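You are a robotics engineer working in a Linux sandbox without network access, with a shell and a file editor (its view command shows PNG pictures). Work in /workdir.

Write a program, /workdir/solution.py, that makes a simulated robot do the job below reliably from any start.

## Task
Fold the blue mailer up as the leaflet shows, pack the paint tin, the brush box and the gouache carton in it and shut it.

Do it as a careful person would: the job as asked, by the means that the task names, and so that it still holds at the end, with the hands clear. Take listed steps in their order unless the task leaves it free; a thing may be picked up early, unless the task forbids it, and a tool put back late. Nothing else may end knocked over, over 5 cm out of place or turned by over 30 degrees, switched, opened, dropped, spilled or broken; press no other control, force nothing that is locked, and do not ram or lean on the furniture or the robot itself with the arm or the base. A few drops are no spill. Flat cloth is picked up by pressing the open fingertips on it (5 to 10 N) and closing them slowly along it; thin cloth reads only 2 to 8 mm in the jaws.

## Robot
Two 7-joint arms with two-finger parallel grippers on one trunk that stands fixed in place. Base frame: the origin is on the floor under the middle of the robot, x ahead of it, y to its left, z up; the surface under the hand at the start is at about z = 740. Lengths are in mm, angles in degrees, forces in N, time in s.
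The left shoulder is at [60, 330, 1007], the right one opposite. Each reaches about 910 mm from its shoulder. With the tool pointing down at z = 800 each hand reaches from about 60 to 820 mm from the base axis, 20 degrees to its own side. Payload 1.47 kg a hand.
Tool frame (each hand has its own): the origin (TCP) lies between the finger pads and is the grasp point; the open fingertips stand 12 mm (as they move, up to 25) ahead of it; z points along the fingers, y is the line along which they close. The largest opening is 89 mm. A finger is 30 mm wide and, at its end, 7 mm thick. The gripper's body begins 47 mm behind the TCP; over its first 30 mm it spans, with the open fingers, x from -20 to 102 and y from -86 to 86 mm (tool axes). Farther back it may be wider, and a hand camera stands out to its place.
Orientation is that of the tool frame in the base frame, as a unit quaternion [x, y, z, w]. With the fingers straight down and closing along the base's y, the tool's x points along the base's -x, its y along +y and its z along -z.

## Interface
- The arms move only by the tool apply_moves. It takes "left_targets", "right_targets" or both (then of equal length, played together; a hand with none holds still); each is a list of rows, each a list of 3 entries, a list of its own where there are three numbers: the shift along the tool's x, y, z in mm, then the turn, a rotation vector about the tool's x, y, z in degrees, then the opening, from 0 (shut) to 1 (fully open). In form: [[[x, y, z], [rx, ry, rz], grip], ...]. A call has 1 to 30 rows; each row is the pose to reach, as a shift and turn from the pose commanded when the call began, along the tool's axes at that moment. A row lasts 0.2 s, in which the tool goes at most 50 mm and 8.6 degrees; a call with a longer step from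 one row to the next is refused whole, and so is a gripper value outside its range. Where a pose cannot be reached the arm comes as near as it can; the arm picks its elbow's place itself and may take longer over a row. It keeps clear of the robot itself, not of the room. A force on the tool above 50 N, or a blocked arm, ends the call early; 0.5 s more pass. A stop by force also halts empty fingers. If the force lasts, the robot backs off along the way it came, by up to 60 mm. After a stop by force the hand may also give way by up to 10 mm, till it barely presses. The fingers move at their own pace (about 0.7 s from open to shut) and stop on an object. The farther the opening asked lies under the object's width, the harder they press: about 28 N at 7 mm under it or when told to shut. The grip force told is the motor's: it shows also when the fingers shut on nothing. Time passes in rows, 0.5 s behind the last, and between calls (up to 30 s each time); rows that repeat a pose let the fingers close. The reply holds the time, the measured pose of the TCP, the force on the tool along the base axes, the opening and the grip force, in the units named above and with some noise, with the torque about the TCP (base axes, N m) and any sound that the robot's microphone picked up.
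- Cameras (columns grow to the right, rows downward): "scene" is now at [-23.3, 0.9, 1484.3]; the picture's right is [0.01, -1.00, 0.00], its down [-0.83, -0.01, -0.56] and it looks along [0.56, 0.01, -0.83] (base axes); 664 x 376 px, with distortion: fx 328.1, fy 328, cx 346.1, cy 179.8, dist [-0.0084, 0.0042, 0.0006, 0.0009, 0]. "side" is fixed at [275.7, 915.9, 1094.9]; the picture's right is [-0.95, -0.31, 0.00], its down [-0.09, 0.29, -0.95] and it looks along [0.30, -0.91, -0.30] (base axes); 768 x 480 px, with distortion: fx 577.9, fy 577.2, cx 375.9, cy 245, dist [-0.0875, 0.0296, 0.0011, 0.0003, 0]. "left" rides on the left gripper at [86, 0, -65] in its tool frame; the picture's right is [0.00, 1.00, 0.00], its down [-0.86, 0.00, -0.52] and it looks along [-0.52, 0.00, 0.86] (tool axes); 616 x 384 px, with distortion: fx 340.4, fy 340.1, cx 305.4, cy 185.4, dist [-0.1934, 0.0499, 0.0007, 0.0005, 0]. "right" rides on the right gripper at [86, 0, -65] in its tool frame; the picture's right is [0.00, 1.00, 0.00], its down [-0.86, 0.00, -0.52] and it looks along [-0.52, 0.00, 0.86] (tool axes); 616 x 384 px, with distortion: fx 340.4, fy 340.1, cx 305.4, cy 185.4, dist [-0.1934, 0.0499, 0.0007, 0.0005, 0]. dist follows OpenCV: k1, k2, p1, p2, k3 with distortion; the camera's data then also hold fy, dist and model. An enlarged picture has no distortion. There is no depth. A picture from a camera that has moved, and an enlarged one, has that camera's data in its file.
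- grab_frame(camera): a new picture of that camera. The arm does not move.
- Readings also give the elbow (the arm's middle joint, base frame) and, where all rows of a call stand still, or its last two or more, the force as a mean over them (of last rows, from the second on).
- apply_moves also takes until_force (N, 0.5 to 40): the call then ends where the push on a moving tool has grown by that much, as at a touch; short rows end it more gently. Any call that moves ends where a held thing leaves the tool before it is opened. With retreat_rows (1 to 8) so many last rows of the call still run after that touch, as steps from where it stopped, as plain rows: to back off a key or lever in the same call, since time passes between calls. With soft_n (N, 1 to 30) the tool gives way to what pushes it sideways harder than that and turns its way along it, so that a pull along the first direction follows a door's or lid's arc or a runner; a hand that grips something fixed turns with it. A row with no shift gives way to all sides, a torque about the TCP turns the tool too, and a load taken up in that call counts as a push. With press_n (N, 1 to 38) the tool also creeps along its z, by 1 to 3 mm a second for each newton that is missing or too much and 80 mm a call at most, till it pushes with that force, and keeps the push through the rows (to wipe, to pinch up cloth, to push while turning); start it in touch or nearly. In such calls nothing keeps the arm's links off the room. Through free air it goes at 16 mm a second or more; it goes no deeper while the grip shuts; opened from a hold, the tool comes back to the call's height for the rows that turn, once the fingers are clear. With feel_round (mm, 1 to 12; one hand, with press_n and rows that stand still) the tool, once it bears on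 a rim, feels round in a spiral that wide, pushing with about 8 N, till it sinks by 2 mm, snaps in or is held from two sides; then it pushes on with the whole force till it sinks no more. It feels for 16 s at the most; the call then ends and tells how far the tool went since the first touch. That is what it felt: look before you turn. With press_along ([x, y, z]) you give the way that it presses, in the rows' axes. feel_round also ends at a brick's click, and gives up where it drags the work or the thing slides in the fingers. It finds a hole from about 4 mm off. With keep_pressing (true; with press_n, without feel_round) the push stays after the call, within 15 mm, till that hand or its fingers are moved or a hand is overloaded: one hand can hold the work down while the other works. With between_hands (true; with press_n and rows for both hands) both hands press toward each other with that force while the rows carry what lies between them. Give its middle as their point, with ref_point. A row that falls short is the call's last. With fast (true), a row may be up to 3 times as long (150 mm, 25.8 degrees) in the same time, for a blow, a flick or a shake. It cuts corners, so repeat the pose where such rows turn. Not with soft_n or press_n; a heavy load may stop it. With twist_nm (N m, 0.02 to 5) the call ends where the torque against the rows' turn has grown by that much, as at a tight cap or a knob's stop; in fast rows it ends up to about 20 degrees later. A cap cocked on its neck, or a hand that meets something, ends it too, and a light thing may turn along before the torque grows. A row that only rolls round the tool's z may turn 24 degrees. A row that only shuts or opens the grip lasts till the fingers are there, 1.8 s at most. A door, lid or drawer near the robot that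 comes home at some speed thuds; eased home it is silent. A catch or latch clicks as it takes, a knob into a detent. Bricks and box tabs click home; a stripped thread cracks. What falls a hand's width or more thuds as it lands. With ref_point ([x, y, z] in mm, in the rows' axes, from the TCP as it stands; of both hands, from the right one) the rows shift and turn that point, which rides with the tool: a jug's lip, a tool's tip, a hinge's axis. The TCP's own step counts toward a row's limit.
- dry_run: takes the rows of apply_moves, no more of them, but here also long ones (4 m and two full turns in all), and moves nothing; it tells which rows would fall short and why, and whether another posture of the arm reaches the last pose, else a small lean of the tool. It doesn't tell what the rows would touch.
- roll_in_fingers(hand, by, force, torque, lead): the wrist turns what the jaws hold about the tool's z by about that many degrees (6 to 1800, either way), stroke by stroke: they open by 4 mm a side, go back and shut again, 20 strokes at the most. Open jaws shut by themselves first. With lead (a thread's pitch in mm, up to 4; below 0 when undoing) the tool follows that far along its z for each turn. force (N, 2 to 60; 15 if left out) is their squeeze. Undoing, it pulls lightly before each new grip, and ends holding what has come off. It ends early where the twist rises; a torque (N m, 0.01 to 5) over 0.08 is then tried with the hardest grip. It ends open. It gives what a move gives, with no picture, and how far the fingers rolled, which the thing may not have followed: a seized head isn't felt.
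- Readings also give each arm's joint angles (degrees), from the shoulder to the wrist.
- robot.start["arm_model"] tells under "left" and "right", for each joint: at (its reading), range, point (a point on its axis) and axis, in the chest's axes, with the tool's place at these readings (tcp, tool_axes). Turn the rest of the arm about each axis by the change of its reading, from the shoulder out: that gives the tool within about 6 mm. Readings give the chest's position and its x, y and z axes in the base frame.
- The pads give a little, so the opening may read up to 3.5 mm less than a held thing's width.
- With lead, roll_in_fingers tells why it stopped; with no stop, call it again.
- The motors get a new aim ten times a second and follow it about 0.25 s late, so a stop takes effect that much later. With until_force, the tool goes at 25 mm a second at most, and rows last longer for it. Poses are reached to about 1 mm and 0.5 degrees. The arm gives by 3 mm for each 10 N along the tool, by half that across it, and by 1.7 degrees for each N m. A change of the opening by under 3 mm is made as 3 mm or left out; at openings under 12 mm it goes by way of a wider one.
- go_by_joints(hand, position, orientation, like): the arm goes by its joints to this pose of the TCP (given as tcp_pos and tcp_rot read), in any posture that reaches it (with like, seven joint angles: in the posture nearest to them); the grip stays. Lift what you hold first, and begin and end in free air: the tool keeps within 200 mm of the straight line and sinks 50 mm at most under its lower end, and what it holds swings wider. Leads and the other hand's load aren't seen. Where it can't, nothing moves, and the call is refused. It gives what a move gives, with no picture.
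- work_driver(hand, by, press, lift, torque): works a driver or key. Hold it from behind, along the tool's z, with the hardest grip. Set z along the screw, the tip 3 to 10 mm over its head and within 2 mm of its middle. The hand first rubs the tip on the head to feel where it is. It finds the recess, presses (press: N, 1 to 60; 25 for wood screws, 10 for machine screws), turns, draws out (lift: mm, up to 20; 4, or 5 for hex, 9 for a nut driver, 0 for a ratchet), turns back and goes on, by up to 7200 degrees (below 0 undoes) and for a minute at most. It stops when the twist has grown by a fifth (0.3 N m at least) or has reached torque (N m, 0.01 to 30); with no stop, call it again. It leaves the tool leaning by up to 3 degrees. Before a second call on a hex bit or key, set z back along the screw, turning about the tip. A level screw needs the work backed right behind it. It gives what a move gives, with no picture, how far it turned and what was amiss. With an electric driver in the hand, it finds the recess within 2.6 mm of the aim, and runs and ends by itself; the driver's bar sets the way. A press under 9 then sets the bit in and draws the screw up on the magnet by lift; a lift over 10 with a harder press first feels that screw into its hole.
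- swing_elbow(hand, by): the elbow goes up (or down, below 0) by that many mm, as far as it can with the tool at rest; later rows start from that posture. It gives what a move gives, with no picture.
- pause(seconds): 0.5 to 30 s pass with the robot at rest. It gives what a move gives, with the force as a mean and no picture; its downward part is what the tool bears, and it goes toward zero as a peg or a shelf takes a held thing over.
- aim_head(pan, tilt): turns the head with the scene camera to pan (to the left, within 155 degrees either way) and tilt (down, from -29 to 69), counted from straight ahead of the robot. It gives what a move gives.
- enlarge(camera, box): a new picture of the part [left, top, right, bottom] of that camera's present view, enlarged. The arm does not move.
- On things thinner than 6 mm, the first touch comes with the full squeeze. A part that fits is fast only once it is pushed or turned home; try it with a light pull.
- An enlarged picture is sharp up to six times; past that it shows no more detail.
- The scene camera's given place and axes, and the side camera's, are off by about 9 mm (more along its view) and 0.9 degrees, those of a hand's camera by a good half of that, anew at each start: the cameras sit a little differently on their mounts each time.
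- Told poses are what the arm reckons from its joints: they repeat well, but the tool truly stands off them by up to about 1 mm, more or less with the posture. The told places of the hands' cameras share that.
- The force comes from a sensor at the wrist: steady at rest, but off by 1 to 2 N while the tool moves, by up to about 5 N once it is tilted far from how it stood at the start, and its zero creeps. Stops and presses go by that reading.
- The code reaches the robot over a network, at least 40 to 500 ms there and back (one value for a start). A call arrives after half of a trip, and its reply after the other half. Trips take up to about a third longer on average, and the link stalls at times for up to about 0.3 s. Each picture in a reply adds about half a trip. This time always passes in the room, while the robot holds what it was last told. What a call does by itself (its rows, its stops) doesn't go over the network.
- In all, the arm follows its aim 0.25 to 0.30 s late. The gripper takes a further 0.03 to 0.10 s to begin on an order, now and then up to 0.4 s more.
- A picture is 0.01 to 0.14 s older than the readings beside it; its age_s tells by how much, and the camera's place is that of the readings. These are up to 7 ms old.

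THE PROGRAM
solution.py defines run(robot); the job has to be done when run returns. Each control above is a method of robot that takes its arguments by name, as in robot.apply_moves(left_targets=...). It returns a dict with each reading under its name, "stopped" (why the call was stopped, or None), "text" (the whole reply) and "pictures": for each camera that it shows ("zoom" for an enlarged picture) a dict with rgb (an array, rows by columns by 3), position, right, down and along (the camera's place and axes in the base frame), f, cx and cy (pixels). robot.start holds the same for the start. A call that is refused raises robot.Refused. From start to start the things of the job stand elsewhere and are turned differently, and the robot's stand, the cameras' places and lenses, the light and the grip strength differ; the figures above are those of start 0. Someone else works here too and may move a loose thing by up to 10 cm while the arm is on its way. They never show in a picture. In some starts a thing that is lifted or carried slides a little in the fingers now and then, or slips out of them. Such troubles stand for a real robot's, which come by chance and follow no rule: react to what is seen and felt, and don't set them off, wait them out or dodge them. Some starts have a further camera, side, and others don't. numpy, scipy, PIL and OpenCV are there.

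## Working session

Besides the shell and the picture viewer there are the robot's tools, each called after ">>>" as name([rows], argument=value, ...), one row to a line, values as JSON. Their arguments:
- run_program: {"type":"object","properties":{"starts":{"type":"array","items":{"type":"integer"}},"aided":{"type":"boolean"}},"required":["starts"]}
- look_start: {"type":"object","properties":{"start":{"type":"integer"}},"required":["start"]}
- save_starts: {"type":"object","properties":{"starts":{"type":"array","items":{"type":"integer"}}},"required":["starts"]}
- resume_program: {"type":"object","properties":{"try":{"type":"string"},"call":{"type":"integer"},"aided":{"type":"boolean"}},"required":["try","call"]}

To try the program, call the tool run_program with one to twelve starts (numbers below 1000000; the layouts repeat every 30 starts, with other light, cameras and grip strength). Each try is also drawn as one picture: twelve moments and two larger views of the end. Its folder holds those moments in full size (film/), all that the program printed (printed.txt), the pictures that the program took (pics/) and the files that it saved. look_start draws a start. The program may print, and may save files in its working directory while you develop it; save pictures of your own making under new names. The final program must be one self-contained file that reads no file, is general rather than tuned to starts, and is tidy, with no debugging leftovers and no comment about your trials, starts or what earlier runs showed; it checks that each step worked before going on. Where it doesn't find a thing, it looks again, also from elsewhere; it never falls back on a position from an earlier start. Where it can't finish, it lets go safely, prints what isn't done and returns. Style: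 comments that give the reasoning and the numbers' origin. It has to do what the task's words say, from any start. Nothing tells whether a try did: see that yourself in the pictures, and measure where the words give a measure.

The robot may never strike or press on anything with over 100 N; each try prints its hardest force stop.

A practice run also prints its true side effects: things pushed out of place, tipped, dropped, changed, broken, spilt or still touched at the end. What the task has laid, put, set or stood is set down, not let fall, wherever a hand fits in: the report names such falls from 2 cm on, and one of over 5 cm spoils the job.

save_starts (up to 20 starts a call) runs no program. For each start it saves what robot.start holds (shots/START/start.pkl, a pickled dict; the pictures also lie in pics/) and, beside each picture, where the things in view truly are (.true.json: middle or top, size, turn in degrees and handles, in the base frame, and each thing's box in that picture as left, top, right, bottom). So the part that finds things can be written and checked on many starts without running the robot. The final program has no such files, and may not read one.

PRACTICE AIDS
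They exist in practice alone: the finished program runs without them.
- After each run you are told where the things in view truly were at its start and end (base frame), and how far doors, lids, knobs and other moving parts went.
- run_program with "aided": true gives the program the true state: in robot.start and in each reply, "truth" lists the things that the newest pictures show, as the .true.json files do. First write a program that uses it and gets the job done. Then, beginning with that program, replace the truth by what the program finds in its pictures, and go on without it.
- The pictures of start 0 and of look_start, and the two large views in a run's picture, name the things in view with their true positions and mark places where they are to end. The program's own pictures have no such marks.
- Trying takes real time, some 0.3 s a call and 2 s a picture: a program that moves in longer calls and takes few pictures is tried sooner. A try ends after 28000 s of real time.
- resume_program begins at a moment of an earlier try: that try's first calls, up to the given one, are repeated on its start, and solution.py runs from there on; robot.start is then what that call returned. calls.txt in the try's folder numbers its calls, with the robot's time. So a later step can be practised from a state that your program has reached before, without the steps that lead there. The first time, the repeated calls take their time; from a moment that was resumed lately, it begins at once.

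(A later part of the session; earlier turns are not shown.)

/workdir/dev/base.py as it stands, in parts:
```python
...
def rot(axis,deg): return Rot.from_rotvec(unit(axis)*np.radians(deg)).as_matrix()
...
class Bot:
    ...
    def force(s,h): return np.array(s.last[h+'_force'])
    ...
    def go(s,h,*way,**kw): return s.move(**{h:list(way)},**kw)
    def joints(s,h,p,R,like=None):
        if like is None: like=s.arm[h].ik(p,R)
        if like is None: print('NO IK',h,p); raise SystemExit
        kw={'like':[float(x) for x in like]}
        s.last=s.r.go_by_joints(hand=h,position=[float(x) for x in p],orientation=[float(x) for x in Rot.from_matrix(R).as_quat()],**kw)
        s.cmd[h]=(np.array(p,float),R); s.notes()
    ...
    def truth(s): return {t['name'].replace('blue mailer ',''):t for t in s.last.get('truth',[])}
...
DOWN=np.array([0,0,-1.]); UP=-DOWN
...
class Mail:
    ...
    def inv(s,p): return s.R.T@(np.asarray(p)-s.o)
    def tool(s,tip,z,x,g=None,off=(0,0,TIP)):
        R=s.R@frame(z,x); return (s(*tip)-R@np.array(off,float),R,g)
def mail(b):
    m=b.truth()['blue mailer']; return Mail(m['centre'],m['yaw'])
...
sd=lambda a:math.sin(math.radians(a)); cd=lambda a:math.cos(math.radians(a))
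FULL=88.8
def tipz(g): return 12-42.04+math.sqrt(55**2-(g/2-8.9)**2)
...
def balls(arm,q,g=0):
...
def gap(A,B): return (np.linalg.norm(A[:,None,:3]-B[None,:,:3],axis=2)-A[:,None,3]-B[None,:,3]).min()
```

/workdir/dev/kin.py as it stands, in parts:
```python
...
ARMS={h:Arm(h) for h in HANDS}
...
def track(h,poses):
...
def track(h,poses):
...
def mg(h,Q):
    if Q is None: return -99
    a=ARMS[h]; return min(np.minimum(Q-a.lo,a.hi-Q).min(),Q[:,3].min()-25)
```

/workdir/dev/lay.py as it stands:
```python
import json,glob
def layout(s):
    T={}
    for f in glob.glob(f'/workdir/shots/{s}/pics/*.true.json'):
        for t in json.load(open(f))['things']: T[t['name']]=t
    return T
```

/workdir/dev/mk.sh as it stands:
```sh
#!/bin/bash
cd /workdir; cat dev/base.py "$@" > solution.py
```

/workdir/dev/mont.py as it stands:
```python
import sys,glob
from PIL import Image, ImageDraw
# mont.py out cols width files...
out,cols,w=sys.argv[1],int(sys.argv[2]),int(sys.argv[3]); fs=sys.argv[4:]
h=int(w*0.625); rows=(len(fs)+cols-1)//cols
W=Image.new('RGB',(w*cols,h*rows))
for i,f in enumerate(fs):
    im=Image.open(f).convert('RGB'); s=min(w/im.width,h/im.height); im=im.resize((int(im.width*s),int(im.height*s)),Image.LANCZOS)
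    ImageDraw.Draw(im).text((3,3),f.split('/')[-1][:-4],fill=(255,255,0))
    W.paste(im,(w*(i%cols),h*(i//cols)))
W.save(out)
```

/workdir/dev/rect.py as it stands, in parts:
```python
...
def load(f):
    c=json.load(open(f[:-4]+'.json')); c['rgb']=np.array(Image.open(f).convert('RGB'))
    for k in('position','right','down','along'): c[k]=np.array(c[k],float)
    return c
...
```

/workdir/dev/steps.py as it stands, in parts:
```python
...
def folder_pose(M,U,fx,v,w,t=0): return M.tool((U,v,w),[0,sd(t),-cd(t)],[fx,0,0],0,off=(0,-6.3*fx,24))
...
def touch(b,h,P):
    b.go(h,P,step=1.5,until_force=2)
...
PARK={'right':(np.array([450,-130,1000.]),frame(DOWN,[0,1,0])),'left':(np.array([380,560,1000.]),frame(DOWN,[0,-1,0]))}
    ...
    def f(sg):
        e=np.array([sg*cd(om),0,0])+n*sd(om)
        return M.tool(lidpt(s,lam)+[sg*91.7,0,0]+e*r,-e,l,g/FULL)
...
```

```bash
cd /workdir; for d in runs/0*; do if grep -q "comp.pkl" $d/solution.py 2>/dev/null; then echo $d; cut -c1-250 $d/printed.txt; fi; done; python3 - <<'E'
import pickle
s=pickle.load(open('/workdir/shots/0/start.pkl','rb'))
print(s.keys()); print(s['text'][:1500]); print({k:(type(v)) for k,v in s['pictures']['scene'].items()})
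E
cat runs/047_start0/calls.txt | cut -c1-110 | awk 'NR%12==0'
```

```text
runs/020_start0
3.8000719454653336
 |  | [510, 226, 741] -120 t0 | L [-0.6 40.4 -3.1] [ 0.  -2.6  9.7] R [143.6 324.1 149.9] [ 0.5 -0.2 -0.8]
   STOP stopped in row 4 (left hand): the held thing left the tool; the commanded pose is now the measured one
((470, 246), -105) |  | [499, 234, 741] -119 t0 | L [ 8.9 61.6 -2.1] [0.3 0.2 1.6] R [231.6 319.6 149.6] [ 0.3 -0.5 -0.5]
((420, 265), -90) |  | [478, 244, 741] -118 t0 | L [ 1.1 43.6 -3.1] [1.3 2.8 7.7] R [325.5 299.  149.8] [ 0.1 -0.4 -0.7]
 |  | [477, 245, 741] -118 t0 | L [-0.5 39.6 52.5] [ 0.   0.2 -0.2] R [325.5 299.1 149.7] [ 0.4 -0.4 -0.6]
dict_keys(['stopped', 'text', 'time_s', 'left_tcp_pos', 'left_tcp_rot', 'left_force', 'left_moment', 'left_opening', 'left_grip_force', 'left_joint angles', 'left_elbow', 'right_tcp_pos', 'right_tcp_rot', 'right_force', 'right_moment', 'right_opening', 'right_grip_force', 'right_joint angles', 'right_elbow', 'chest position', 'chest axes', 'head pan, tilt', 'pictures', 'arm_model'])
time_s: 0.0
left_tcp_pos: [430.0, 172.9, 1025.3]
left_tcp_rot: [-0.001, 1.0, 0.0, 0.001]
left_force: [0.0, 0.0, 0.0]
left_moment: [0.0, 0.0, 0.0]
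left_opening: 88.8
left_grip_force: 0.1
left_joint angles: [39.3, -15.3, -14.5, 122.7, -4.0, 72.1, -153.4]
left_elbow: [46.0, 357.8, 1302.9]
right_tcp_pos: [403.8, -225.7, 1037.4]
right_tcp_rot: [0.0, 1.0, 0.0, 0.0]
right_force: [0.0, 0.0, 0.0]
right_moment: [0.0, 0.0, 0.0]
right_opening: 88.8
right_grip_force: 0.0
right_joint angles: [47.5, -26.2, -25.1, 127.9, -11.1, 76.4, -152.6]
right_elbow: [18.2, -409.0, 1291.0]
chest position: [0.1, -0.2, 1006.9]
chest axes: [[1.0, 0.0004, 0.0], [-0.0004, 1.0, 0.0], [0.0, 0.0, 1.0]]
head pan, tilt: [0.7, 55.6]
{'position': <class 'numpy.ndarray'>, 'right': <class 'numpy.ndarray'>, 'down': <class 'numpy.ndarray'>, 'along': <class 'numpy.ndarray'>, 'f': <class 'float'>, 'cx': <class 'float'>, 'cy': <class 'float'>, 'fy': <class 'float'>, 'dist': <class 'numpy.ndarray'>, 'model': <class 'str'>, 'age_s': <class 'float'>, 'rgb': <class 'numpy.ndarray'>}
12 36.0 s apply_moves
24 67.0 s apply_moves
36 103.7 s apply_moves
48 141.2 s apply_moves
60 165.6 s apply_moves
72 187.2 s apply_moves
84 222.0 s apply_moves
96 246.3 s apply_moves
108 286.9 s apply_moves
120 318.2 s apply_moves
132 348.4 s apply_moves
144 378.2 s apply_moves
156 415.7 s apply_moves
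168 439.3 s apply_moves
180 472.1 s apply_moves
192 494.0 s apply_moves
204 531.6 s enlarge
```

View /workdir/runs/005_start4/pics/003_left.png

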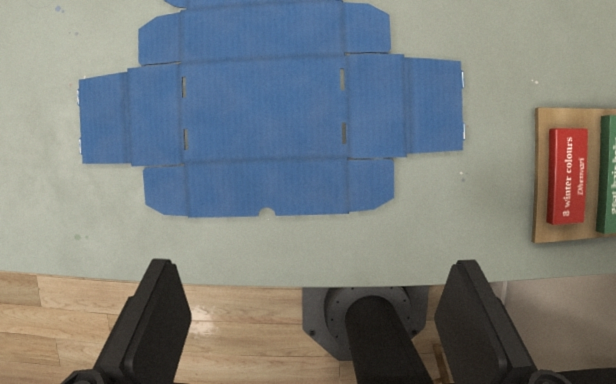

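```bash
cd /workdir; cat > dev/e13.py <<'E'
def run(robot):
    b=Bot(robot); M=mail(b); h='left'
    b.joints('right',*PARK['right'])
    L=lambda M,w,g: M.tool((0,45,w),DOWN,[0,1,0],g/FULL,off=(0,0,tipz(g)))
    b.joints(h,*L(M,100,0)[:2])
    for g,n,du,dy,step in ((FULL,5,40,0,8),(FULL,12,-40,0,8),(FULL,25,40,0,8),(FULL,12,0,20,8),(60,5,0,-20,8),(60,12,-40,0,3),(0,12,40,0,8),(FULL,2.5,-40,20,8)):
        M=mail(b); yaw=b.truth()['blue mailer']['yaw']
        b.go(h,L(M,14,g),S,S,S); touch(b,h,L(M,-8,g)); b.go(h,S,S,S,S,S,press_n=n,keep_pressing=True); f=b.force(h)
        p,R=b.cmd[h]; c=M(0,45,0); Q=rot(UP,dy)
        b.go(h,(c+Q@(p-c)+M.u*du,Q@R),S,S,step=step,turn=3,press_n=n)
        N=mail(b); print(g,n,du,dy,'->',M.inv(N(0,45,0))-[0,45,0],b.truth()['blue mailer']['yaw']-yaw,M.R.T@f,M.R.T@b.force(h),b.last['left_moment'])
        b.go(h,(b.cmd[h][0]+UP*20,None))
E
dev/mk.sh dev/steps.py dev/e13.py
```

```text
(no output)
```

>>> run_program(starts=[0], aided=true)

```text
start 0: the program ran to its end; ended at 32 s after 16 calls; force stops 1, the hardest at 50 N; side effects: kit mailer is still touched; picture: runs/048_start0/film.png
truly, at the start (base frame, mm): blue mailer middle [510.0, 226.0, 741.0], turned -120.0 degrees; paint tin middle [546.0, -226.0, 757.0], turned -57.0 degrees; blue mailer inside top [514.0, 224.0, 743.0], turned -120.0 degrees; brush box middle [480.0, -268.0, 757.0], turned -57.0 degrees; gouache carton middle [424.0, -304.0, 757.0], turned -57.0 degrees; blue mailer right front ear middle [365.0, 163.0, 741.0], turned to -0.0 degrees (shut 90.0, open 0.0); blue mailer right outer wall middle [441.0, 107.0, 741.0], turned to 0.0 degrees (shut 90.0, open 0.0); blue mailer right wall top middle [422.0, 74.0,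 741.0], turned to 0.0 degrees (shut 90.0, open 0.0); blue mailer front wall middle [427.0, 274.0, 741.0], turned to 0.0 degrees (shut 90.0, open 0.0); goods board middle [487.0, -264.0, 744.0], turned -57.0 degrees; blue mailer right inner wall middle [404.0, 42.0, 741.0], turned to 0.0 degrees (shut 90.0, open 0.0); blue mailer right back ear middle [529.0, 69.0, 741.0], turned to 0.0 degrees (shut 90.0, open 0.0); blue mailer back wall middle [594.0, 178.0, 741.0], turned to -0.0 degrees (shut 90.0, open 0.0); blue mailer left front ear middle [492.0, 384.0, 741.0], turned to -0.0 degrees (shut 90.0, open 0.0); blue mailer left outer wall middle [579.0, 346.0, 741.0], turned to 0.0 degrees (shut 90.0, open 0.0); blue mailer right lid wing middle [617.0, 29.0, 741.0], turned to 0.0 degrees (shut 90.0, open 0.0)
truly, at the end (base frame, mm): blue mailer middle [517.0, 228.0, 741.0], turned -120.0 degrees; paint tin middle [546.0, -226.0, 757.0], turned -57.0 degrees; blue mailer inside top [521.0, 226.0, 743.0], turned -120.0 degrees; brush box middle [480.0, -268.0, 757.0], turned -57.0 degrees; gouache carton middle [424.0, -304.0, 757.0], turned -57.0 degrees; blue mailer back wall middle [601.0, 180.0, 742.0], turned to 0.0 degrees (shut 90.0, open 0.0); blue mailer left back ear middle [663.0, 291.0, 742.0], turned to 0.3 degrees (shut 90.0, open 0.0); blue mailer right back ear middle [535.0, 70.0, 742.0], turned to 0.1 degrees (shut 90.0, open 0.0); blue mailer front wall middle [434.0, 276.0, 742.0], turned to 0.1 degrees (shut 90.0, open 0.0); blue mailer left outer wall middle [586.0, 347.0, 742.0], turned to 0.5 degrees (shut 90.0, open 0.0); blue mailer right outer wall middle [448.0, 108.0, 742.0], turned to 0.0 degrees (shut 90.0, open 0.0); blue mailer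 lid middle [682.0, 132.0, 742.0], turned to -0.0 degrees (shut 90.0, open 0.0); blue mailer left wall top middle [605.0, 380.0, 742.0], turned to 0.0 degrees (shut 90.0, open 0.0); blue mailer right wall top middle [429.0, 76.0, 742.0], turned to -0.0 degrees (shut 90.0, open 0.0); blue mailer left front ear middle [499.0, 386.0, 742.0], turned to 0.0 degrees (shut 90.0, open 0.0); blue mailer right front ear middle [371.0, 165.0, 742.0], turned to 0.1 degrees (shut 90.0, open 0.0)
truly, parts that move: blue mailer right front ear turns from 90 (shut) to 0 (open) degrees: -0 at the start, -0 to 0.1 on the way, 0.1 at the end; blue mailer right outer wall turns from 90 (shut) to 0 (open) degrees: 0 at the start, 0 to 0.3 on the way, 0 at the end; blue mailer right wall top turns from 90 (shut) to 0 (open) degrees: 0 at the start, 0 to 0 on the way, -0 at the end; blue mailer front wall turns from 90 (shut) to 0 (open) degrees: 0 at the start, 0 to 0.1 on the way, 0.1 at the end; blue mailer right inner wall turns from 90 (shut) to 0 (open) degrees: 0 at the start, 0 to 0 on the way, 0 at the end; blue mailer right back ear turns from 90 (shut) to 0 (open) degrees: 0 at the start, 0 to 0.1 on the way, 0.1 at the end; blue mailer back wall turns from 90 (shut) to 0 (open) degrees: -0 at the start, -0 to -0 on the way, 0 at the end; blue mailer left front ear turns from 90 (shut) to 0 (open) degrees: -0 at the start, -0 to -0 on the way, 0 at the end
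88.8 5 40 0 -> [12.   1.2  0. ] 0.0 [ 0.2 -2.2  4.6] [-2.3 -0.8  4.9] [0.03, -0.04, 0.02]
88.8 12 -40 0 -> [-19.    2.9   0. ] 0.0 [ 0.8 -4.6 12. ] [ 4.3 -0.1 10.6] [-0.27, 0.22, 0.06]
   STOP stopped in row 4 (left hand): the force on the tool passed its limit at 50 N (the readings are from after the stop); the commanded pose is now the measured one
```

```bash
cd /workdir; cat > dev/t6.py <<'E'
exec(open('/workdir/dev/kin.py').read()); exec(open('/workdir/dev/lay.py').read())
def hold(M,U,lean,cam,w,v=35):
    z=np.array([-sd(lean),0,-cd(lean)]); x=np.array([sd(cam),cd(cam),0])
    return M.tool((U,v,w),z,x,0)
def fold(M,U,fx): return [folder_pose(M,U,fx,*x) for x in ((-150,90,0),(-138,0,0),(-90,52,0),(-56,58,35))]
def opts(M):
    out=[]
    for F,H in (('right','left'),('left','right')):
        for U in (45,-45):
            Fs=[(fx,track(F,fold(M,U,fx))) for fx in (1,-1)]; Fs=[f for f in Fs if mg(F,f[1])>5]
            if not Fs: continue
            for lean in (0,-20,20):
                for cam in (0,90,-90):
                    Qh=track(H,[hold(M,U,lean,cam,90),hold(M,U,lean,cam,3)])
                    if mg(H,Qh)<5: continue
                    for fx,Qf in Fs:
                        g=min(gap(balls(ARMS[H],Qh[-1]),balls(ARMS[F],q)) for q in Qf)
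                        out.append((min(g,25)+min(mg(H,Qh),mg(F,Qf),25)-abs(lean)/5,F,U,fx,lean,cam,round(g),round(mg(H,Qh)),round(mg(F,Qf))))
    return sorted(out,reverse=True)
for s in range(30):
    T=layout(s); m=T['blue mailer']; M=Mail(m['centre'],m['yaw']); o=opts(M)
    print(s,m['centre'][:2],m['yaw'],T['goods board']['centre'][:2],o[0][1:] if o else None,flush=True)
E
time python3 dev/t6.py
```

```text
0 [510.0, 226.0] -120.0 [487.0, -264.0] ('left', -45, -1, 20, -90, 29, 40, 26)
1 [410.0, 220.0] -149.0 [496.0, -272.0] ('left', -45, -1, 20, 90, 29, 30, 21)
2 [402.0, 117.0] -103.0 [389.0, -363.0] ('left', 45, 1, 20, -90, 2, 52, 15)
3 [581.0, 255.0] -71.0 [681.0, -227.0] ('right', 45, -1, -20, -90, -20, 70, 41)
4 [595.0, 258.0] -88.0 [520.0, -207.0] ('right', 45, -1, -20, -90, -19, 77, 31)
5 [579.0, 260.0] -72.0 [571.0, -206.0] ('right', 45, -1, -20, -90, -20, 70, 40)
6 [481.0, 225.0] -81.0 [477.0, -164.0] ('left', 45, 1, 20, -90, -7, 55, 24)
7 [516.0, 285.0] -71.0 [480.0, -215.0] ('right', 45, -1, -20, -90, -20, 55, 48)
8 [535.0, 232.0] -113.0 [652.0, -264.0] ('left', -45, -1, 20, -90, 29, 24, 28)
9 [527.0, 219.0] -64.0 [631.0, -224.0] ('right', 45, -1, -20, -90, -18, 57, 65)
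10 [532.0, 275.0] -62.0 [571.0, -170.0] ('right', -45, -1, -20, -90, -19, 49, 27)
11 [474.0, 235.0] -126.0 [516.0, -207.0] ('left', -45, -1, 20, -90, 29, 50, 22)
12 [450.0, 284.0] -117.0 [425.0, -191.0] ('left', -45, -1, 20, -90, 29, 35, 14)
13 [522.0, 204.0] -29.0 [631.0, -171.0] ('right', 45, 1, -20, 90, 29, 48, 62)
14 [429.0, 302.0] -121.0 [381.0, -130.0] ('left', -45, -1, 20, -90, 29, 35, 13)
15 [387.0, 173.0] -83.0 [433.0, -315.0] ('right', 45, -1, -20, -90, -18, 34, 52)
16 [452.0, 117.0] -150.0 [406.0, -294.0] ('left', -45, -1, 20, -90, 29, 70, 30)
17 [405.0, 244.0] -82.0 [495.0, -193.0] ('right', 45, -1, -20, 90, -15, 35, 67)
18 [471.0, 167.0] -76.0 [559.0, -227.0] ('left', -45, 1, 20, -90, -8, 52, 17)
19 [567.0, 270.0] -76.0 [632.0, -187.0] ('right', 45, -1, -20, -90, -20, 68, 39)
20 [346.0, 109.0] -120.0 [389.0, -330.0] ('right', 45, -1, -20, 90, -29, 38, 56)
21 [383.0, 99.0] -80.0 [425.0, -345.0] ('right', -45, -1, -20, -90, -17, 29, 52)
22 [554.0, 261.0] -114.0 [546.0, -170.0] ('left', 45, -1, 20, -90, 29, 51, 25)Traceback (most recent call last):
  File "/workdir/dev/t6.py", line 22, in <module>
    print(s,m['centre'][:2],m['yaw'],T['goods board']['centre'][:2],o[0][1:] if o else None,flush=True)
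                                     ~^^^^^^^^^^^^^^^
KeyError: 'goods board'

real	0m20.524s
user	0m20.486s
sys	0m0.107s
```

```bash
cd /workdir; ls runs/003_start0/pics runs/004_start0/pics | grep png | tr '\n' ' '; cat runs/005_start4/pics/005_zoom.json; echo; python3 - <<'E'
exec(open('/workdir/dev/lay.py').read())
import collections
S=collections.defaultdict(set)
for s in range(30):
    for n,t in layout(s).items():
        if 'size' in t: S[n].add(tuple(t['size']))
print(dict(S))
E
grep -h -i -E "brush|tin|carton" runs/04[01]*/printed.txt | cut -c1-200 | head -20
```

```text
000_left.png 000_right.png 000_scene.png 000_side.png 001_zoom.png 002_zoom.png 003_zoom.png 004_zoom.png 000_left.png 000_right.png 000_scene.png 000_side.png 004_zoom.png 006_zoom.png 009_zoom.png 010_zoom.png 014_zoom.png 016_zoom.png 018_zoom.png 019_zoom.png 024_left.png 026_left.png 029_left.png 031_left.png 034_left.png 036_left.png {"position": [545.6, 199.2, 1150.1], "right": [-0.0032, -1.0, -0.0039], "down": [-0.994, 0.0027, 0.1091], "along": [-0.109, 0.0043, -0.994], "f": 817.8, "cx": 744.0, "cy": 534.4, "age_s": 0.033}
{'blue mailer': {(206.0, 123.0, 3.0)}, 'paint tin': {(125.0, 52.0, 16.0)}, 'blue mailer inside': {(162.0, 96.0)}, 'brush box': {(160.0, 36.0, 16.0)}, 'gouache carton': {(90.0, 26.0, 17.0)}, 'goods board': {(180.0, 220.0, 9.0)}}
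brush box g=35.6/16N [ 0.4  0.  -0.6]
gouache carton g=25.9/16N [ 0.   0.2 -0.2]
paint tin g=52.1/16N [ 0.3  0.1 -1.2]
```

```bash
cd /workdir; python3 dev/mont.py view/m.png 3 560 runs/004_start0/pics/0{04,06,09,10,14,18}_zoom.png; cat runs/004_start0/printed.txt | cut -c1-150 | head -30; cat runs/004_start0/pics/006_zoom.json
```

```text
1 (array([441.8, 407.6, 936.8]), array([[-0.3,  1. , -0. ],
       [ 1. ,  0.3,  0. ],
       [ 0. ,  0. , -1. ]])) 88.8 [-92.2, -45.9, 68.1, 132.9, 43.8, 73.8, 60.7]
0.5 (array([441.8, 407.6, 936.8]), array([[-0.3,  1. , -0. ],
       [ 1. ,  0.3,  0. ],
       [ 0. ,  0. , -1. ]])) 44.0 [-92.2, -45.9, 68.1, 132.9, 43.8, 73.8, 60.7]
0 (array([441.8, 407.7, 936.8]), array([[-0.3,  1. , -0. ],
       [ 1. ,  0.3,  0. ],
       [ 0. ,  0. , -1. ]])) 0.0 [-92.2, -45.9, 68.1, 132.9, 43.8, 73.8, 60.7]
1 (array([441.6, 408.3, 936.5]), array([[ 1. ,  0.3, -0. ],
       [ 0.3, -1. , -0. ],
       [-0. ,  0. , -1. ]])) 88.8 [-33.0, -14.0, 20.3, 135.9, 5.8, 57.7, 1.8]
0.5 (array([441.6, 408.3, 936.6]), array([[ 1. ,  0.3, -0. ],
       [ 0.3, -1. , -0. ],
       [-0. ,  0. , -1. ]])) 44.0 [-33.0, -14.0, 20.3, 135.9, 5.8, 57.7, 1.8]
0 (array([441.6, 408.3, 936.5]), array([[ 1. ,  0.3, -0. ],
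       [ 0.3, -1. , -0. ],
       [-0. ,  0. , -1. ]])) 0.0 [-33.0, -14.0, 20.3, 135.9, 5.8, 57.7, 1.8]
[ 575.7  200.6 1033.8] [ 0. -0. -1.]
['blue mailer', 'paint tin', 'blue mailer inside', 'brush box', 'gouache carton', 'blue mailer back wall', 'goods board', 'blue mailer left back ear',
[521.5  80.1 861.4] [ 0. -0. -1.]
['blue mailer', 'paint tin', 'blue mailer inside', 'brush box', 'gouache carton', 'blue mailer right back ear', 'blue mailer right outer wall', 'blue 
[642.3 329.7 865.4] [ 0.  0. -1.]
['blue mailer', 'paint tin', 'blue mailer inside', 'brush box', 'gouache carton', 'blue mailer left back ear', 'blue mailer left outer wall', 'blue ma
[643.4 321.2 864.9] [ 0.  0. -1.]
['blue mailer', 'paint tin', 'blue mailer inside', 'brush box', 'gouache carton', 'blue mailer left back ear', 'blue mailer left outer wall', 'blue ma
[372.8 481.2 855.7] [ 0. -0. -1.]
['blue mailer', 'paint tin', 'blue mailer inside', 'brush box', 'gouache carton', 'blue mailer left front ear', 'blue mailer front wall', 'blue mailer
[503.2 361.3 859.4] [ 0.  0. -1.]
['blue mailer', 'paint tin', 'blue mailer inside', 'brush box', 'gouache carton', 'blue mailer left front ear', 'blue mailer left outer wall', 'blue m
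{"position": [275.7, 915.9, 1094.9], "right": [-0.9505, -0.3107, 0.0], "down": [-0.0933, 0.2852, -0.9539], "along": [0.2964, -0.9067, -0.3001], "f": 1281.8, "cx": 384.9, "cy": 379.1, "age_s": 0.094}
```

View /workdir/view/m.png

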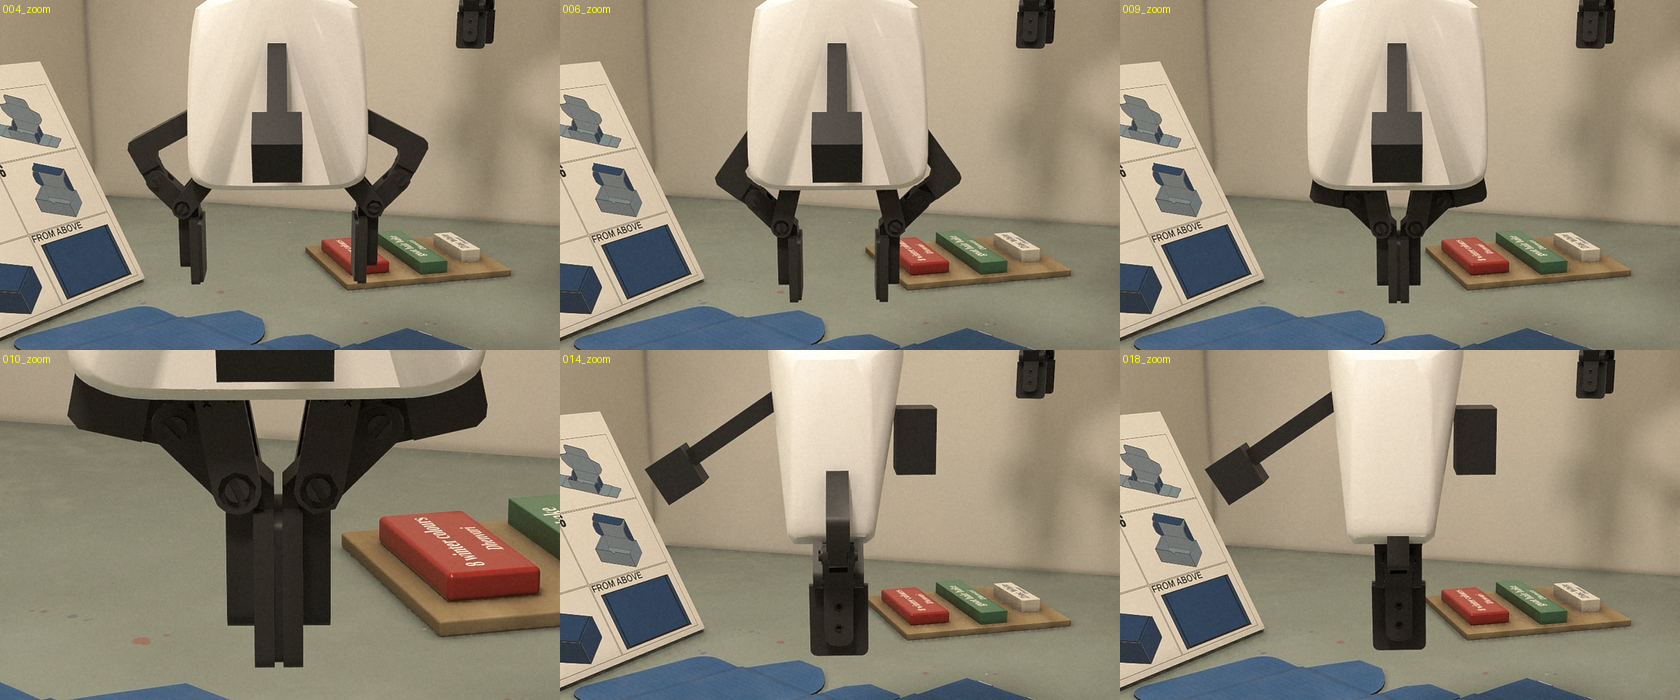

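```bash
cd /workdir; cat > dev/t6.py <<'E'
exec(open('/workdir/dev/kin.py').read()); exec(open('/workdir/dev/lay.py').read())
def hold(M,U,lean,cam,w,v=35):
    return M.tool((U,v,w),[-sd(lean),0,-cd(lean)],[cam,0,0],0)
def fold(M,U,fx,tilt):
    Q=rot([0,1,0],tilt)
    return [M.tool((U,v,w),Q@[0,sd(t),-cd(t)],Q@[fx,0,0],0,off=(15*fx*np.sign(tilt),-6.3*fx,24)) for v,w,t in ((-150,90,0),(-138,0,0),(-90,52,0),(-63,58,25),(-48,56,25))]
def opts(M):
    out=[]
    for F,H,sg in (('right','left',1),('left','right',-1)):
        for U in (45,-45):
            Fs=[(fx,tilt,track(F,fold(M,U,fx,tilt))) for fx in (1,-1) for tilt in (0,20*sg)]; Fs=[f for f in Fs if mg(F,f[2])>5]
            if not Fs: continue
            for lean in (0,-20*sg,-35*sg):
                for cam in (1,-1):
                    Qh=track(H,[hold(M,U,lean,cam,90),hold(M,U,lean,cam,3)])
                    if mg(H,Qh)<5: continue
                    for fx,tilt,Qf in Fs:
                        g=min(gap(balls(ARMS[H],Qh[-1]),balls(ARMS[F],q)) for q in Qf)
                        out.append((min(g,20)+min(mg(H,Qh),mg(F,Qf),20)-abs(lean)/10-abs(tilt)/3,F,U,fx,tilt,lean,cam,round(g),round(mg(H,Qh)),round(mg(F,Qf))))
    return sorted(out,reverse=True)
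for s in range(30):
    T=layout(s); m=T['blue mailer']; M=Mail(m['centre'],m['yaw']); o=opts(M)
    print(s,m['centre'][:2],m['yaw'],o[0][1:] if o else None,'| no tilt',next((x[1:] for x in o if x[4]==0),None),flush=True)
E
time python3 dev/t6.py
```

```text
0 [510.0, 226.0] -120.0 ('left', -45, -1, 0, 20, -1, 24, 40, 26) | no tilt ('left', -45, -1, 0, 20, -1, 24, 40, 26)
1 [410.0, 220.0] -149.0 ('left', -45, -1, 0, 20, 1, 24, 30, 21) | no tilt ('left', -45, -1, 0, 20, 1, 24, 30, 21)
2 [402.0, 117.0] -103.0 ('right', 45, -1, 0, -35, 1, 35, 41, 54) | no tilt ('right', 45, -1, 0, -35, 1, 35, 41, 54)
3 [581.0, 255.0] -71.0 ('right', 45, 1, 0, -35, 1, 30, 56, 41) | no tilt ('right', 45, 1, 0, -35, 1, 30, 56, 41)
4 [595.0, 258.0] -88.0 ('right', 45, 1, 0, -35, 1, 27, 52, 20) | no tilt ('right', 45, 1, 0, -35, 1, 27, 52, 20)
5 [579.0, 260.0] -72.0 ('right', 45, 1, 0, -35, 1, 30, 55, 39) | no tilt ('right', 45, 1, 0, -35, 1, 30, 55, 39)
6 [481.0, 225.0] -81.0 ('right', 45, -1, 0, -35, 1, 34, 44, 71) | no tilt ('right', 45, -1, 0, -35, 1, 34, 44, 71)
7 [516.0, 285.0] -71.0 ('right', 45, 1, 0, -35, 1, 35, 47, 32) | no tilt ('right', 45, 1, 0, -35, 1, 35, 47, 32)
8 [535.0, 232.0] -113.0 ('left', 45, 1, 0, 20, 1, 24, 27, 21) | no tilt ('left', 45, 1, 0, 20, 1, 24, 27, 21)
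9 [527.0, 219.0] -64.0 ('right', 45, 1, 0, -35, 1, 32, 52, 46) | no tilt ('right', 45, 1, 0, -35, 1, 32, 52, 46)
10 [532.0, 275.0] -62.0 ('right', 45, 1, 0, -35, 1, 32, 51, 48) | no tilt ('right', 45, 1, 0, -35, 1, 32, 51, 48)
11 [474.0, 235.0] -126.0 ('left', -45, -1, 0, 20, -1, 24, 50, 22) | no tilt ('left', -45, -1, 0, 20, -1, 24, 50, 22)
12 [450.0, 284.0] -117.0 ('left', -45, -1, 0, 20, -1, 24, 35, 14) | no tilt ('left', -45, -1, 0, 20, -1, 24, 35, 14)
13 [522.0, 204.0] -29.0 ('right', 45, 1, 0, -20, 1, 24, 48, 62) | no tilt ('right', 45, 1, 0, -20, 1, 24, 48, 62)
14 [429.0, 302.0] -121.0 ('left', -45, -1, -20, 20, -1, 24, 35, 24) | no tilt ('left', -45, -1, 0, 20, -1, 24, 35, 13)
15 [387.0, 173.0] -83.0 ('right', 45, -1, 0, -35, 1, 35, 50, 53) | no tilt ('right', 45, -1, 0, -35, 1, 35, 50, 53)
16 [452.0, 117.0] -150.0 ('left', -45, -1, 0, 20, 1, 24, 20, 30) | no tilt ('left', -45, -1, 0, 20, 1, 24, 20, 30)
17 [405.0, 244.0] -82.0 ('right', 45, -1, 0, -35, 1, 35, 44, 69) | no tilt ('right', 45, -1, 0, -35, 1, 35, 44, 69)
18 [471.0, 167.0] -76.0 ('right', 45, -1, 0, -35, 1, 35, 46, 56) | no tilt ('right', 45, -1, 0, -35, 1, 35, 46, 56)
19 [567.0, 270.0] -76.0 ('right', 45, 1, 0, -35, 1, 32, 52, 32) | no tilt ('right', 45, 1, 0, -35, 1, 32, 52, 32)
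20 [346.0, 109.0] -120.0 ('right', 45, -1, 0, -35, 1, 35, 37, 56) | no tilt ('right', 45, -1, 0, -35, 1, 35, 37, 56)
21 [383.0, 99.0] -80.0 ('right', 45, -1, 0, -35, 1, 35, 50, 38) | no tilt ('right', 45, -1, 0, -35, 1, 35, 50, 38)
22 [554.0, 261.0] -114.0 ('left', 45, -1, 0, 20, 1, 24, 23, 26) | no tilt ('left', 45, -1, 0, 20, 1, 24, 23, 26)
23 [345.0, 241.0] -103.0 ('right', 45, -1, 0, -35, -1, 15, 30, 75) | no tilt ('right', 45, -1, 0, -35, -1, 15, 30, 75)
24 [391.0, 235.0] -81.0 ('right', 45, -1, 0, -35, 1, 35, 46, 65) | no tilt ('right', 45, -1, 0, -35, 1, 35, 46, 65)
25 [468.0, 216.0] -104.0 ('right', 45, -1, 20, -20, 1, 23, 52, 65) | no tilt ('left', 45, -1, 0, 20, 1, 24, 38, 9)
26 [382.0, 194.0] -82.0 ('right', 45, -1, 0, -35, 1, 35, 49, 56) | no tilt ('right', 45, -1, 0, -35, 1, 35, 49, 56)
27 [503.0, 281.0] -80.0 ('right', 45, -1, 0, -35, 1, 28, 44, 51) | no tilt ('right', 45, -1, 0, -35, 1, 28, 44, 51)
28 [427.0, 207.0] -105.0 ('right', 45, -1, 20, -20, 1, 24, 44, 59) | no tilt ('right', 45, -1, 0, -35, 1, 12, 35, 75)
29 [496.0, 195.0] -43.0 ('right', 45, 1, 0, -35, 1, 35, 46, 60) | no tilt ('right', 45, 1, 0, -35, 1, 35, 46, 60)
real	0m30.705s
user	0m29.945s
sys	0m0.165s
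```

```bash
cd /workdir; grep -h "pinch" runs/03[3-9]*/printed.txt runs/04[0-6]*/printed.txt | cut -c1-170 | sort | uniq | head -12; grep -h "NOTE" runs/0[34]*/printed.txt | cut -c1-170 | sed 's/[0-9.]*$//' | sort | uniq -c | sort -rn | head -8; grep -h "STOP\|OFF" runs/0*/printed.txt | sed 's/[0-9]\+/N/g' | cut -c1-330| sort | uniq -c | sort -rn | head -8; for r in runs/0[23]*; do if grep -q "^lift" $r/printed.txt; then L=$r; fi; done; echo $L; cut -c1-200 $L/printed.txt | head -40
```

```text
pinch g=0.0/22N | FW=1 | [520, 228, 741] -119 t0 | l -45,-73,40 F0,0,-0
pinch g=0.0/23N |  | [522, 248, 742] -115 t0 | l -45,-57,47 F0,-0,0 | r 103,185,11 F0,0,-1
pinch g=2.7/18N | BW=2 FW=94 L=-1 RLW=39 | [489, 268, 742] -111 t0 | l -44,-57,48 F1,1,4 | r 102,184,10 F-2,-1,-0
pinch g=2.7/24N | BW=2 FW=94 L=-1 LOW=1 RLW=39 | [490, 269, 743] -111 t1 | l -44,-57,47 F3,1,1 | r 101,184,11 F-3,-1,-0
pinch g=2.7/24N | FW=94 RLW=40 | [492, 270, 742] -110 t0 | l -45,-56,48 F1,2,3 | r 102,184,11 F-1,-2,-0
pinch g=2.7/25N | BW=88 FW=89 L=-13 LWT=1 RBE=90 RFE=90 RIW=97 ROW=90 RWT=83 | [459, 151, 742] -72 t1 | l -224,-100,106 F-0,0,-0 | r 45,-61,47 F-1,-0,-1
pinch g=2.7/25N | FW=71 | [516, 226, 741] -119 t0 | l -46,-72,44 F-0,0,6
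pinch g=3.2/25N | FW=70 | [519, 226, 741] -119 t0 | l -46,-70,45 F-0,2,6
pinch | L=-50 TF=-1 LW=0 RW=-1 0,0,1 -72 t0 | l -62,180,163 F-0,2,-0 g=3.2/25N | r 62,179,163 F1,0,-0 g=2.7/25N
pinch | L=-51 TF=-0 LW=0 RW=-1 1,-0,1 -90 t0 | r 62,177,161 F0,0,-0 g=2.7/25N
pinch | L=-52 LW=-0 RW=-0 0,-2,1 -72 t0 | l -116,117,114 F-0,2,-0 g=2.7/25N | r 116,116,115 F-0,0,0 g=2.7/25N
pinch | L=-52 TF=69 LW=-0 RW=-0 1,-2,2 -90 t0 | l -117,117,114 F-1,1,1 g=3.2/25N | r 116,117,115 F0,-0,2 g=2.7/25N
      1    NOTE heard: click, click 
      1    NOTE hardest press of base, trunk or arm so far: 266 N 
     26    OFF right N N ["right hand out of reach, approached as far as the arm can: row N (row N: the arm would meet the robot's body; short by N.N mm and N.N degrees)", "right joints allow a turn about the tool's z of: [N.N, -N.N]"] [-N.N, -N.N, N.N, N.N, N.N, N.N, N.N]
      4    STOP stopped in row N (right hand): the held thing left the tool; the commanded pose is now the measured one
      4    STOP stopped in row N (left hand): the held thing left the tool; the commanded pose is now the measured one
      3    STOP stopped in row N (right hand): the arm was blocked; the commanded pose is now the measured one
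      3    STOP stopped in row N (left hand): the force on the tool passed its limit at N N (the readings are from after the stop); the commanded pose is now the measured one
      2    STOP stopped in row N (right hand): the force on the tool passed its limit at N N (the readings are from after the stop); the commanded pose is now the measured one
      2    STOP stopped in row N (right hand): the force on the tool changed by as much as was asked; the commanded pose now lies on the row's line, as far along as the tool got
      1    STOP stopped in row N (left hand): the force on the tool passed its limit a
runs/039_start0
left 45 1 0 19
hold |  | [512, 228, 741] -120 t0 | l 46,-145,1 F0,-0,-0 | r 34,36,3 F13,-3,30
push |  | [513, 228, 741] -120 t0 | l 45,-133,0 F-2,-15,11 | r 33,36,3 F11,-1,29
20 | FW=15 | [514, 228, 741] -119 t0 | l 46,-130,18 F-2,-10,-1 | r 32,38,3 F9,0,28
40 | FW=33 | [514, 228, 741] -119 t0 | l 46,-120,38 F-1,-12,4 | r 32,38,3 F9,1,30
105 | FW=101 | [515, 228, 741] -119 t0 | l 45,-52,58 F0,-1,9 | r 32,38,3 F8,1,29
rel | FW=55 | [515, 228, 741] -119 t0 | l 45,-137,129 F-0,-0,0 | r 32,38,3 F9,1,30
pinch g=2.7/25N | FW=71 | [516, 226, 741] -119 t0 | l -46,-72,44 F-0,0,6
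carried | FW=89 | [490, 272, 742] -110 t1 | l -46,-62,48 F-1,1,1
lift | FW=49 L=2 | [487, 271, 790] -110 t11 | l -45,-85,102 F0,0,-0 | r 182,186,24 F0,0,-1
under | BW=2 FW=50 L=2 RLW=3 | [489, 273, 791] -109 t11 | l -46,-85,101 F-1,-0,-0 | r 117,186,23 F2,0,-1
in | BW=4 FW=98 L=2 RLW=10 | [492, 272, 747] -109 t4 | l -45,-57,47 F-1,1,0 | r 92,185,25 F2,0,-2
pinch g=2.7/24N | BW=2 FW=94 L=-1 LOW=1 RLW=39 | [490, 269, 743] -111 t1 | l -44,-57,47 F3,1,1 | r 101,184,11 F-3,-1,-0
45 g=3.2/25N | BW=12 FW=105 L=63 LOW=1 RLW=-2 ROW=1 | [485, 269, 753] -113 t10 | l -45,-58,47 F4,-1,2 | r 107,119,106 F-3,2,-1
110 g=3.2/25N | BW=80 FW=97 L=11 RLW=-5 ROW=1 | [478, 271, 741] -116 t0 | l -47,-61,46 F-1,-6,4 | r 108,49,126 F1,6,4
lean | BW=88 FW=58 L=4 RLW=-2 | [480, 268, 741] -114 t0 | l -44,-90,39 F1,-6,6 | r 107,47,126 F-0,5,5
over g=3.2/25N | FW=58 L=-27 RBE=-7 | [485, 268, 741] -112 t0 | l -44,-87,39 F4,1,-2 | r 101,-21,96 F0,-5,21
est 144 held g=3.2/24N | FW=57 L=-31 RBE=-19 RLW=-1 | [486, 268, 742] -112 t0 | l -43,-87,39 F5,1,-2 | r 101,-23,93 F-3,-5,15
10 [-9.4 -1.  26.4]
est 152 held g=3.2/25N | FW=57 L=-39 RBE=-44 | [487, 269, 741] -111 t0 | l -44,-86,39 F4,0,-1 | r 100,-25,84 F-3,-7,17
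6 [-8.5  3.3 21.3]
est 160 held g=3.2/24N | FW=57 L=-48 RBE=-72 | [489, 269, 742] -110 t0 | l -44,-85,39 F4,4,-4 | r 99,-26,75 F-3,-8,14
back | BW=83 FW=58 L=-6 RBE=-38 RLW=-2 | [486, 266, 743] -112 t1 | l -42,-86,39 F4,1,1 | r 106,75,126 F-4,-0,-2
free | BW=85 FW=90 L=-12 RBE=-38 RLW=-1 | [490, 270, 742] -110 t0 | l -45,-62,47 F-1,0,0 | r 196,73,124 F-0,0,-1
ear -1 | BW=86 FW=89 RBE=-38 RFE=139 RLW=-1 | [489, 271, 742] -110 t1 | l -45,-62,47 F-1,-0,1 | r 72,-19,13 F1,1,-0
rel | BW=86 FW=90 L=-12 RBE=-38 RFE=81 | [489, 270, 743] -110 t1 | l -45,-62,47 F-0,0,0 | r 205,-23,45 F1,1,-0
ear 1 | BW=86 FW=89 L=-12 RBE=139 RFE=81 RLW=-1 | [490, 271, 742] -110 t1 | l -45,-62,47 F-1,0,0 | r 72,19,13 F1,-0,-1
rel | BW=86 FW=90 RBE=82 RFE=81 RLW=-1 | [489, 270, 742] -110 t0 | l -45,-62,47 F-1,-0,0 | r 205,23,46 F0,0,-1
under | BW=86 FW=90 L=-13 LBE=-38 LOW=2 LWT=2 RFE=81 | [491, 271, 753] -110 t5 | l -49,-61,54 F1,-1,4 | r 236,-15,7 F0,0,-0
down | BW=86 FW=90 L=-13 LOW=1 LWT=1 RBE=82 RFE=81 RIW=4 ROW=7 RWT=4 | [489, 271, 742] -110 t0 | l -45,-62,47 F-0,-1,1 | r 237,-15,7 F1,1,-1
up | BW=84 FW=90 LOW=1 LWT=1 RBE=88 RFE=89 RIW=6 RLW=-1 ROW=84 RWT=7 | [489, 270, 742] -110 t0 | l -45,-61,47 F-0,-0,0 | r 109,-15,125 F1,1,-1
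over | BW=84 FW=90 L=-13 RBE=89 RFE=90 RIW=11 RLW=-1 ROW=89 RWT=78 | [490, 271, 742] -110 t0 | l -45,-61,47 F0,0,-0 | r 96,-15,68 F0,-0,1
down | BW=85 FW=90 LWT=1 RBE=90 RFE=90 RIW=44 RLW=-1 ROW=88 RWT=93 | [490, 270, 742] -110 t0 | l -45,-61,47 F1,-0,-1 | r 99,-15,26 F-0,-1,2
30 g=30.0/1N | BW=85 FW=90 LWT=1 RBE=90 RFE=90 RIW=69 RLW=-1 ROW=89 RWT=94 | [489, 269, 743] -110 t1 | l -44,-61,47 F3,0,0 | r 98,-15,25 F-3,-0,-0
18 g=21.6/12N | BW=85 FW=89 L=-13 LOW=1 RBE=89 RFE=90 RIW=79 RLW=-1 ROW=89 RWT=87 | [489, 268, 743] -110 t1 | l -43,-61,47 F5,1,-0 | r 97,-16,26 F-4,-1,0
13 g=17.6/17N | BW=85 FW=89 LOW=1 LWT=1 RBE=90 RFE=90 RIW=93 RLW=-1 ROW=89 RWT=78 | [489, 269, 742] -110 t0 | l -44,-62,47 F3,1,-0 | r 97,-15,26 F-2,-1,1
   STOP stopped in row 5 (right hand): the held thing left the tool; the commanded pose is now the measured one
10 g=10.5/1N | BW=85 FW=89 LWT=1 RBE=90 RFE=90 RIW=101 RLW=-1 ROW=90 RWT=78 | [490, 271, 742] -110 t1 | l -46,-62,47 F-1,-0,0 | r 99,-15,25 F1,-0,-0
   NOTE heard: click, click 161.4
3 g=10.0/1N | BW=88 FW=89 L=-13 RBE=90 RFE=90 RIW=99 RLW=-1 ROW=90 RWT=80 | [490, 271, 742] -110 t1 | l -46,-62,47 F-0,0,-0 | r 99,-15,22 F1,-1,2
```

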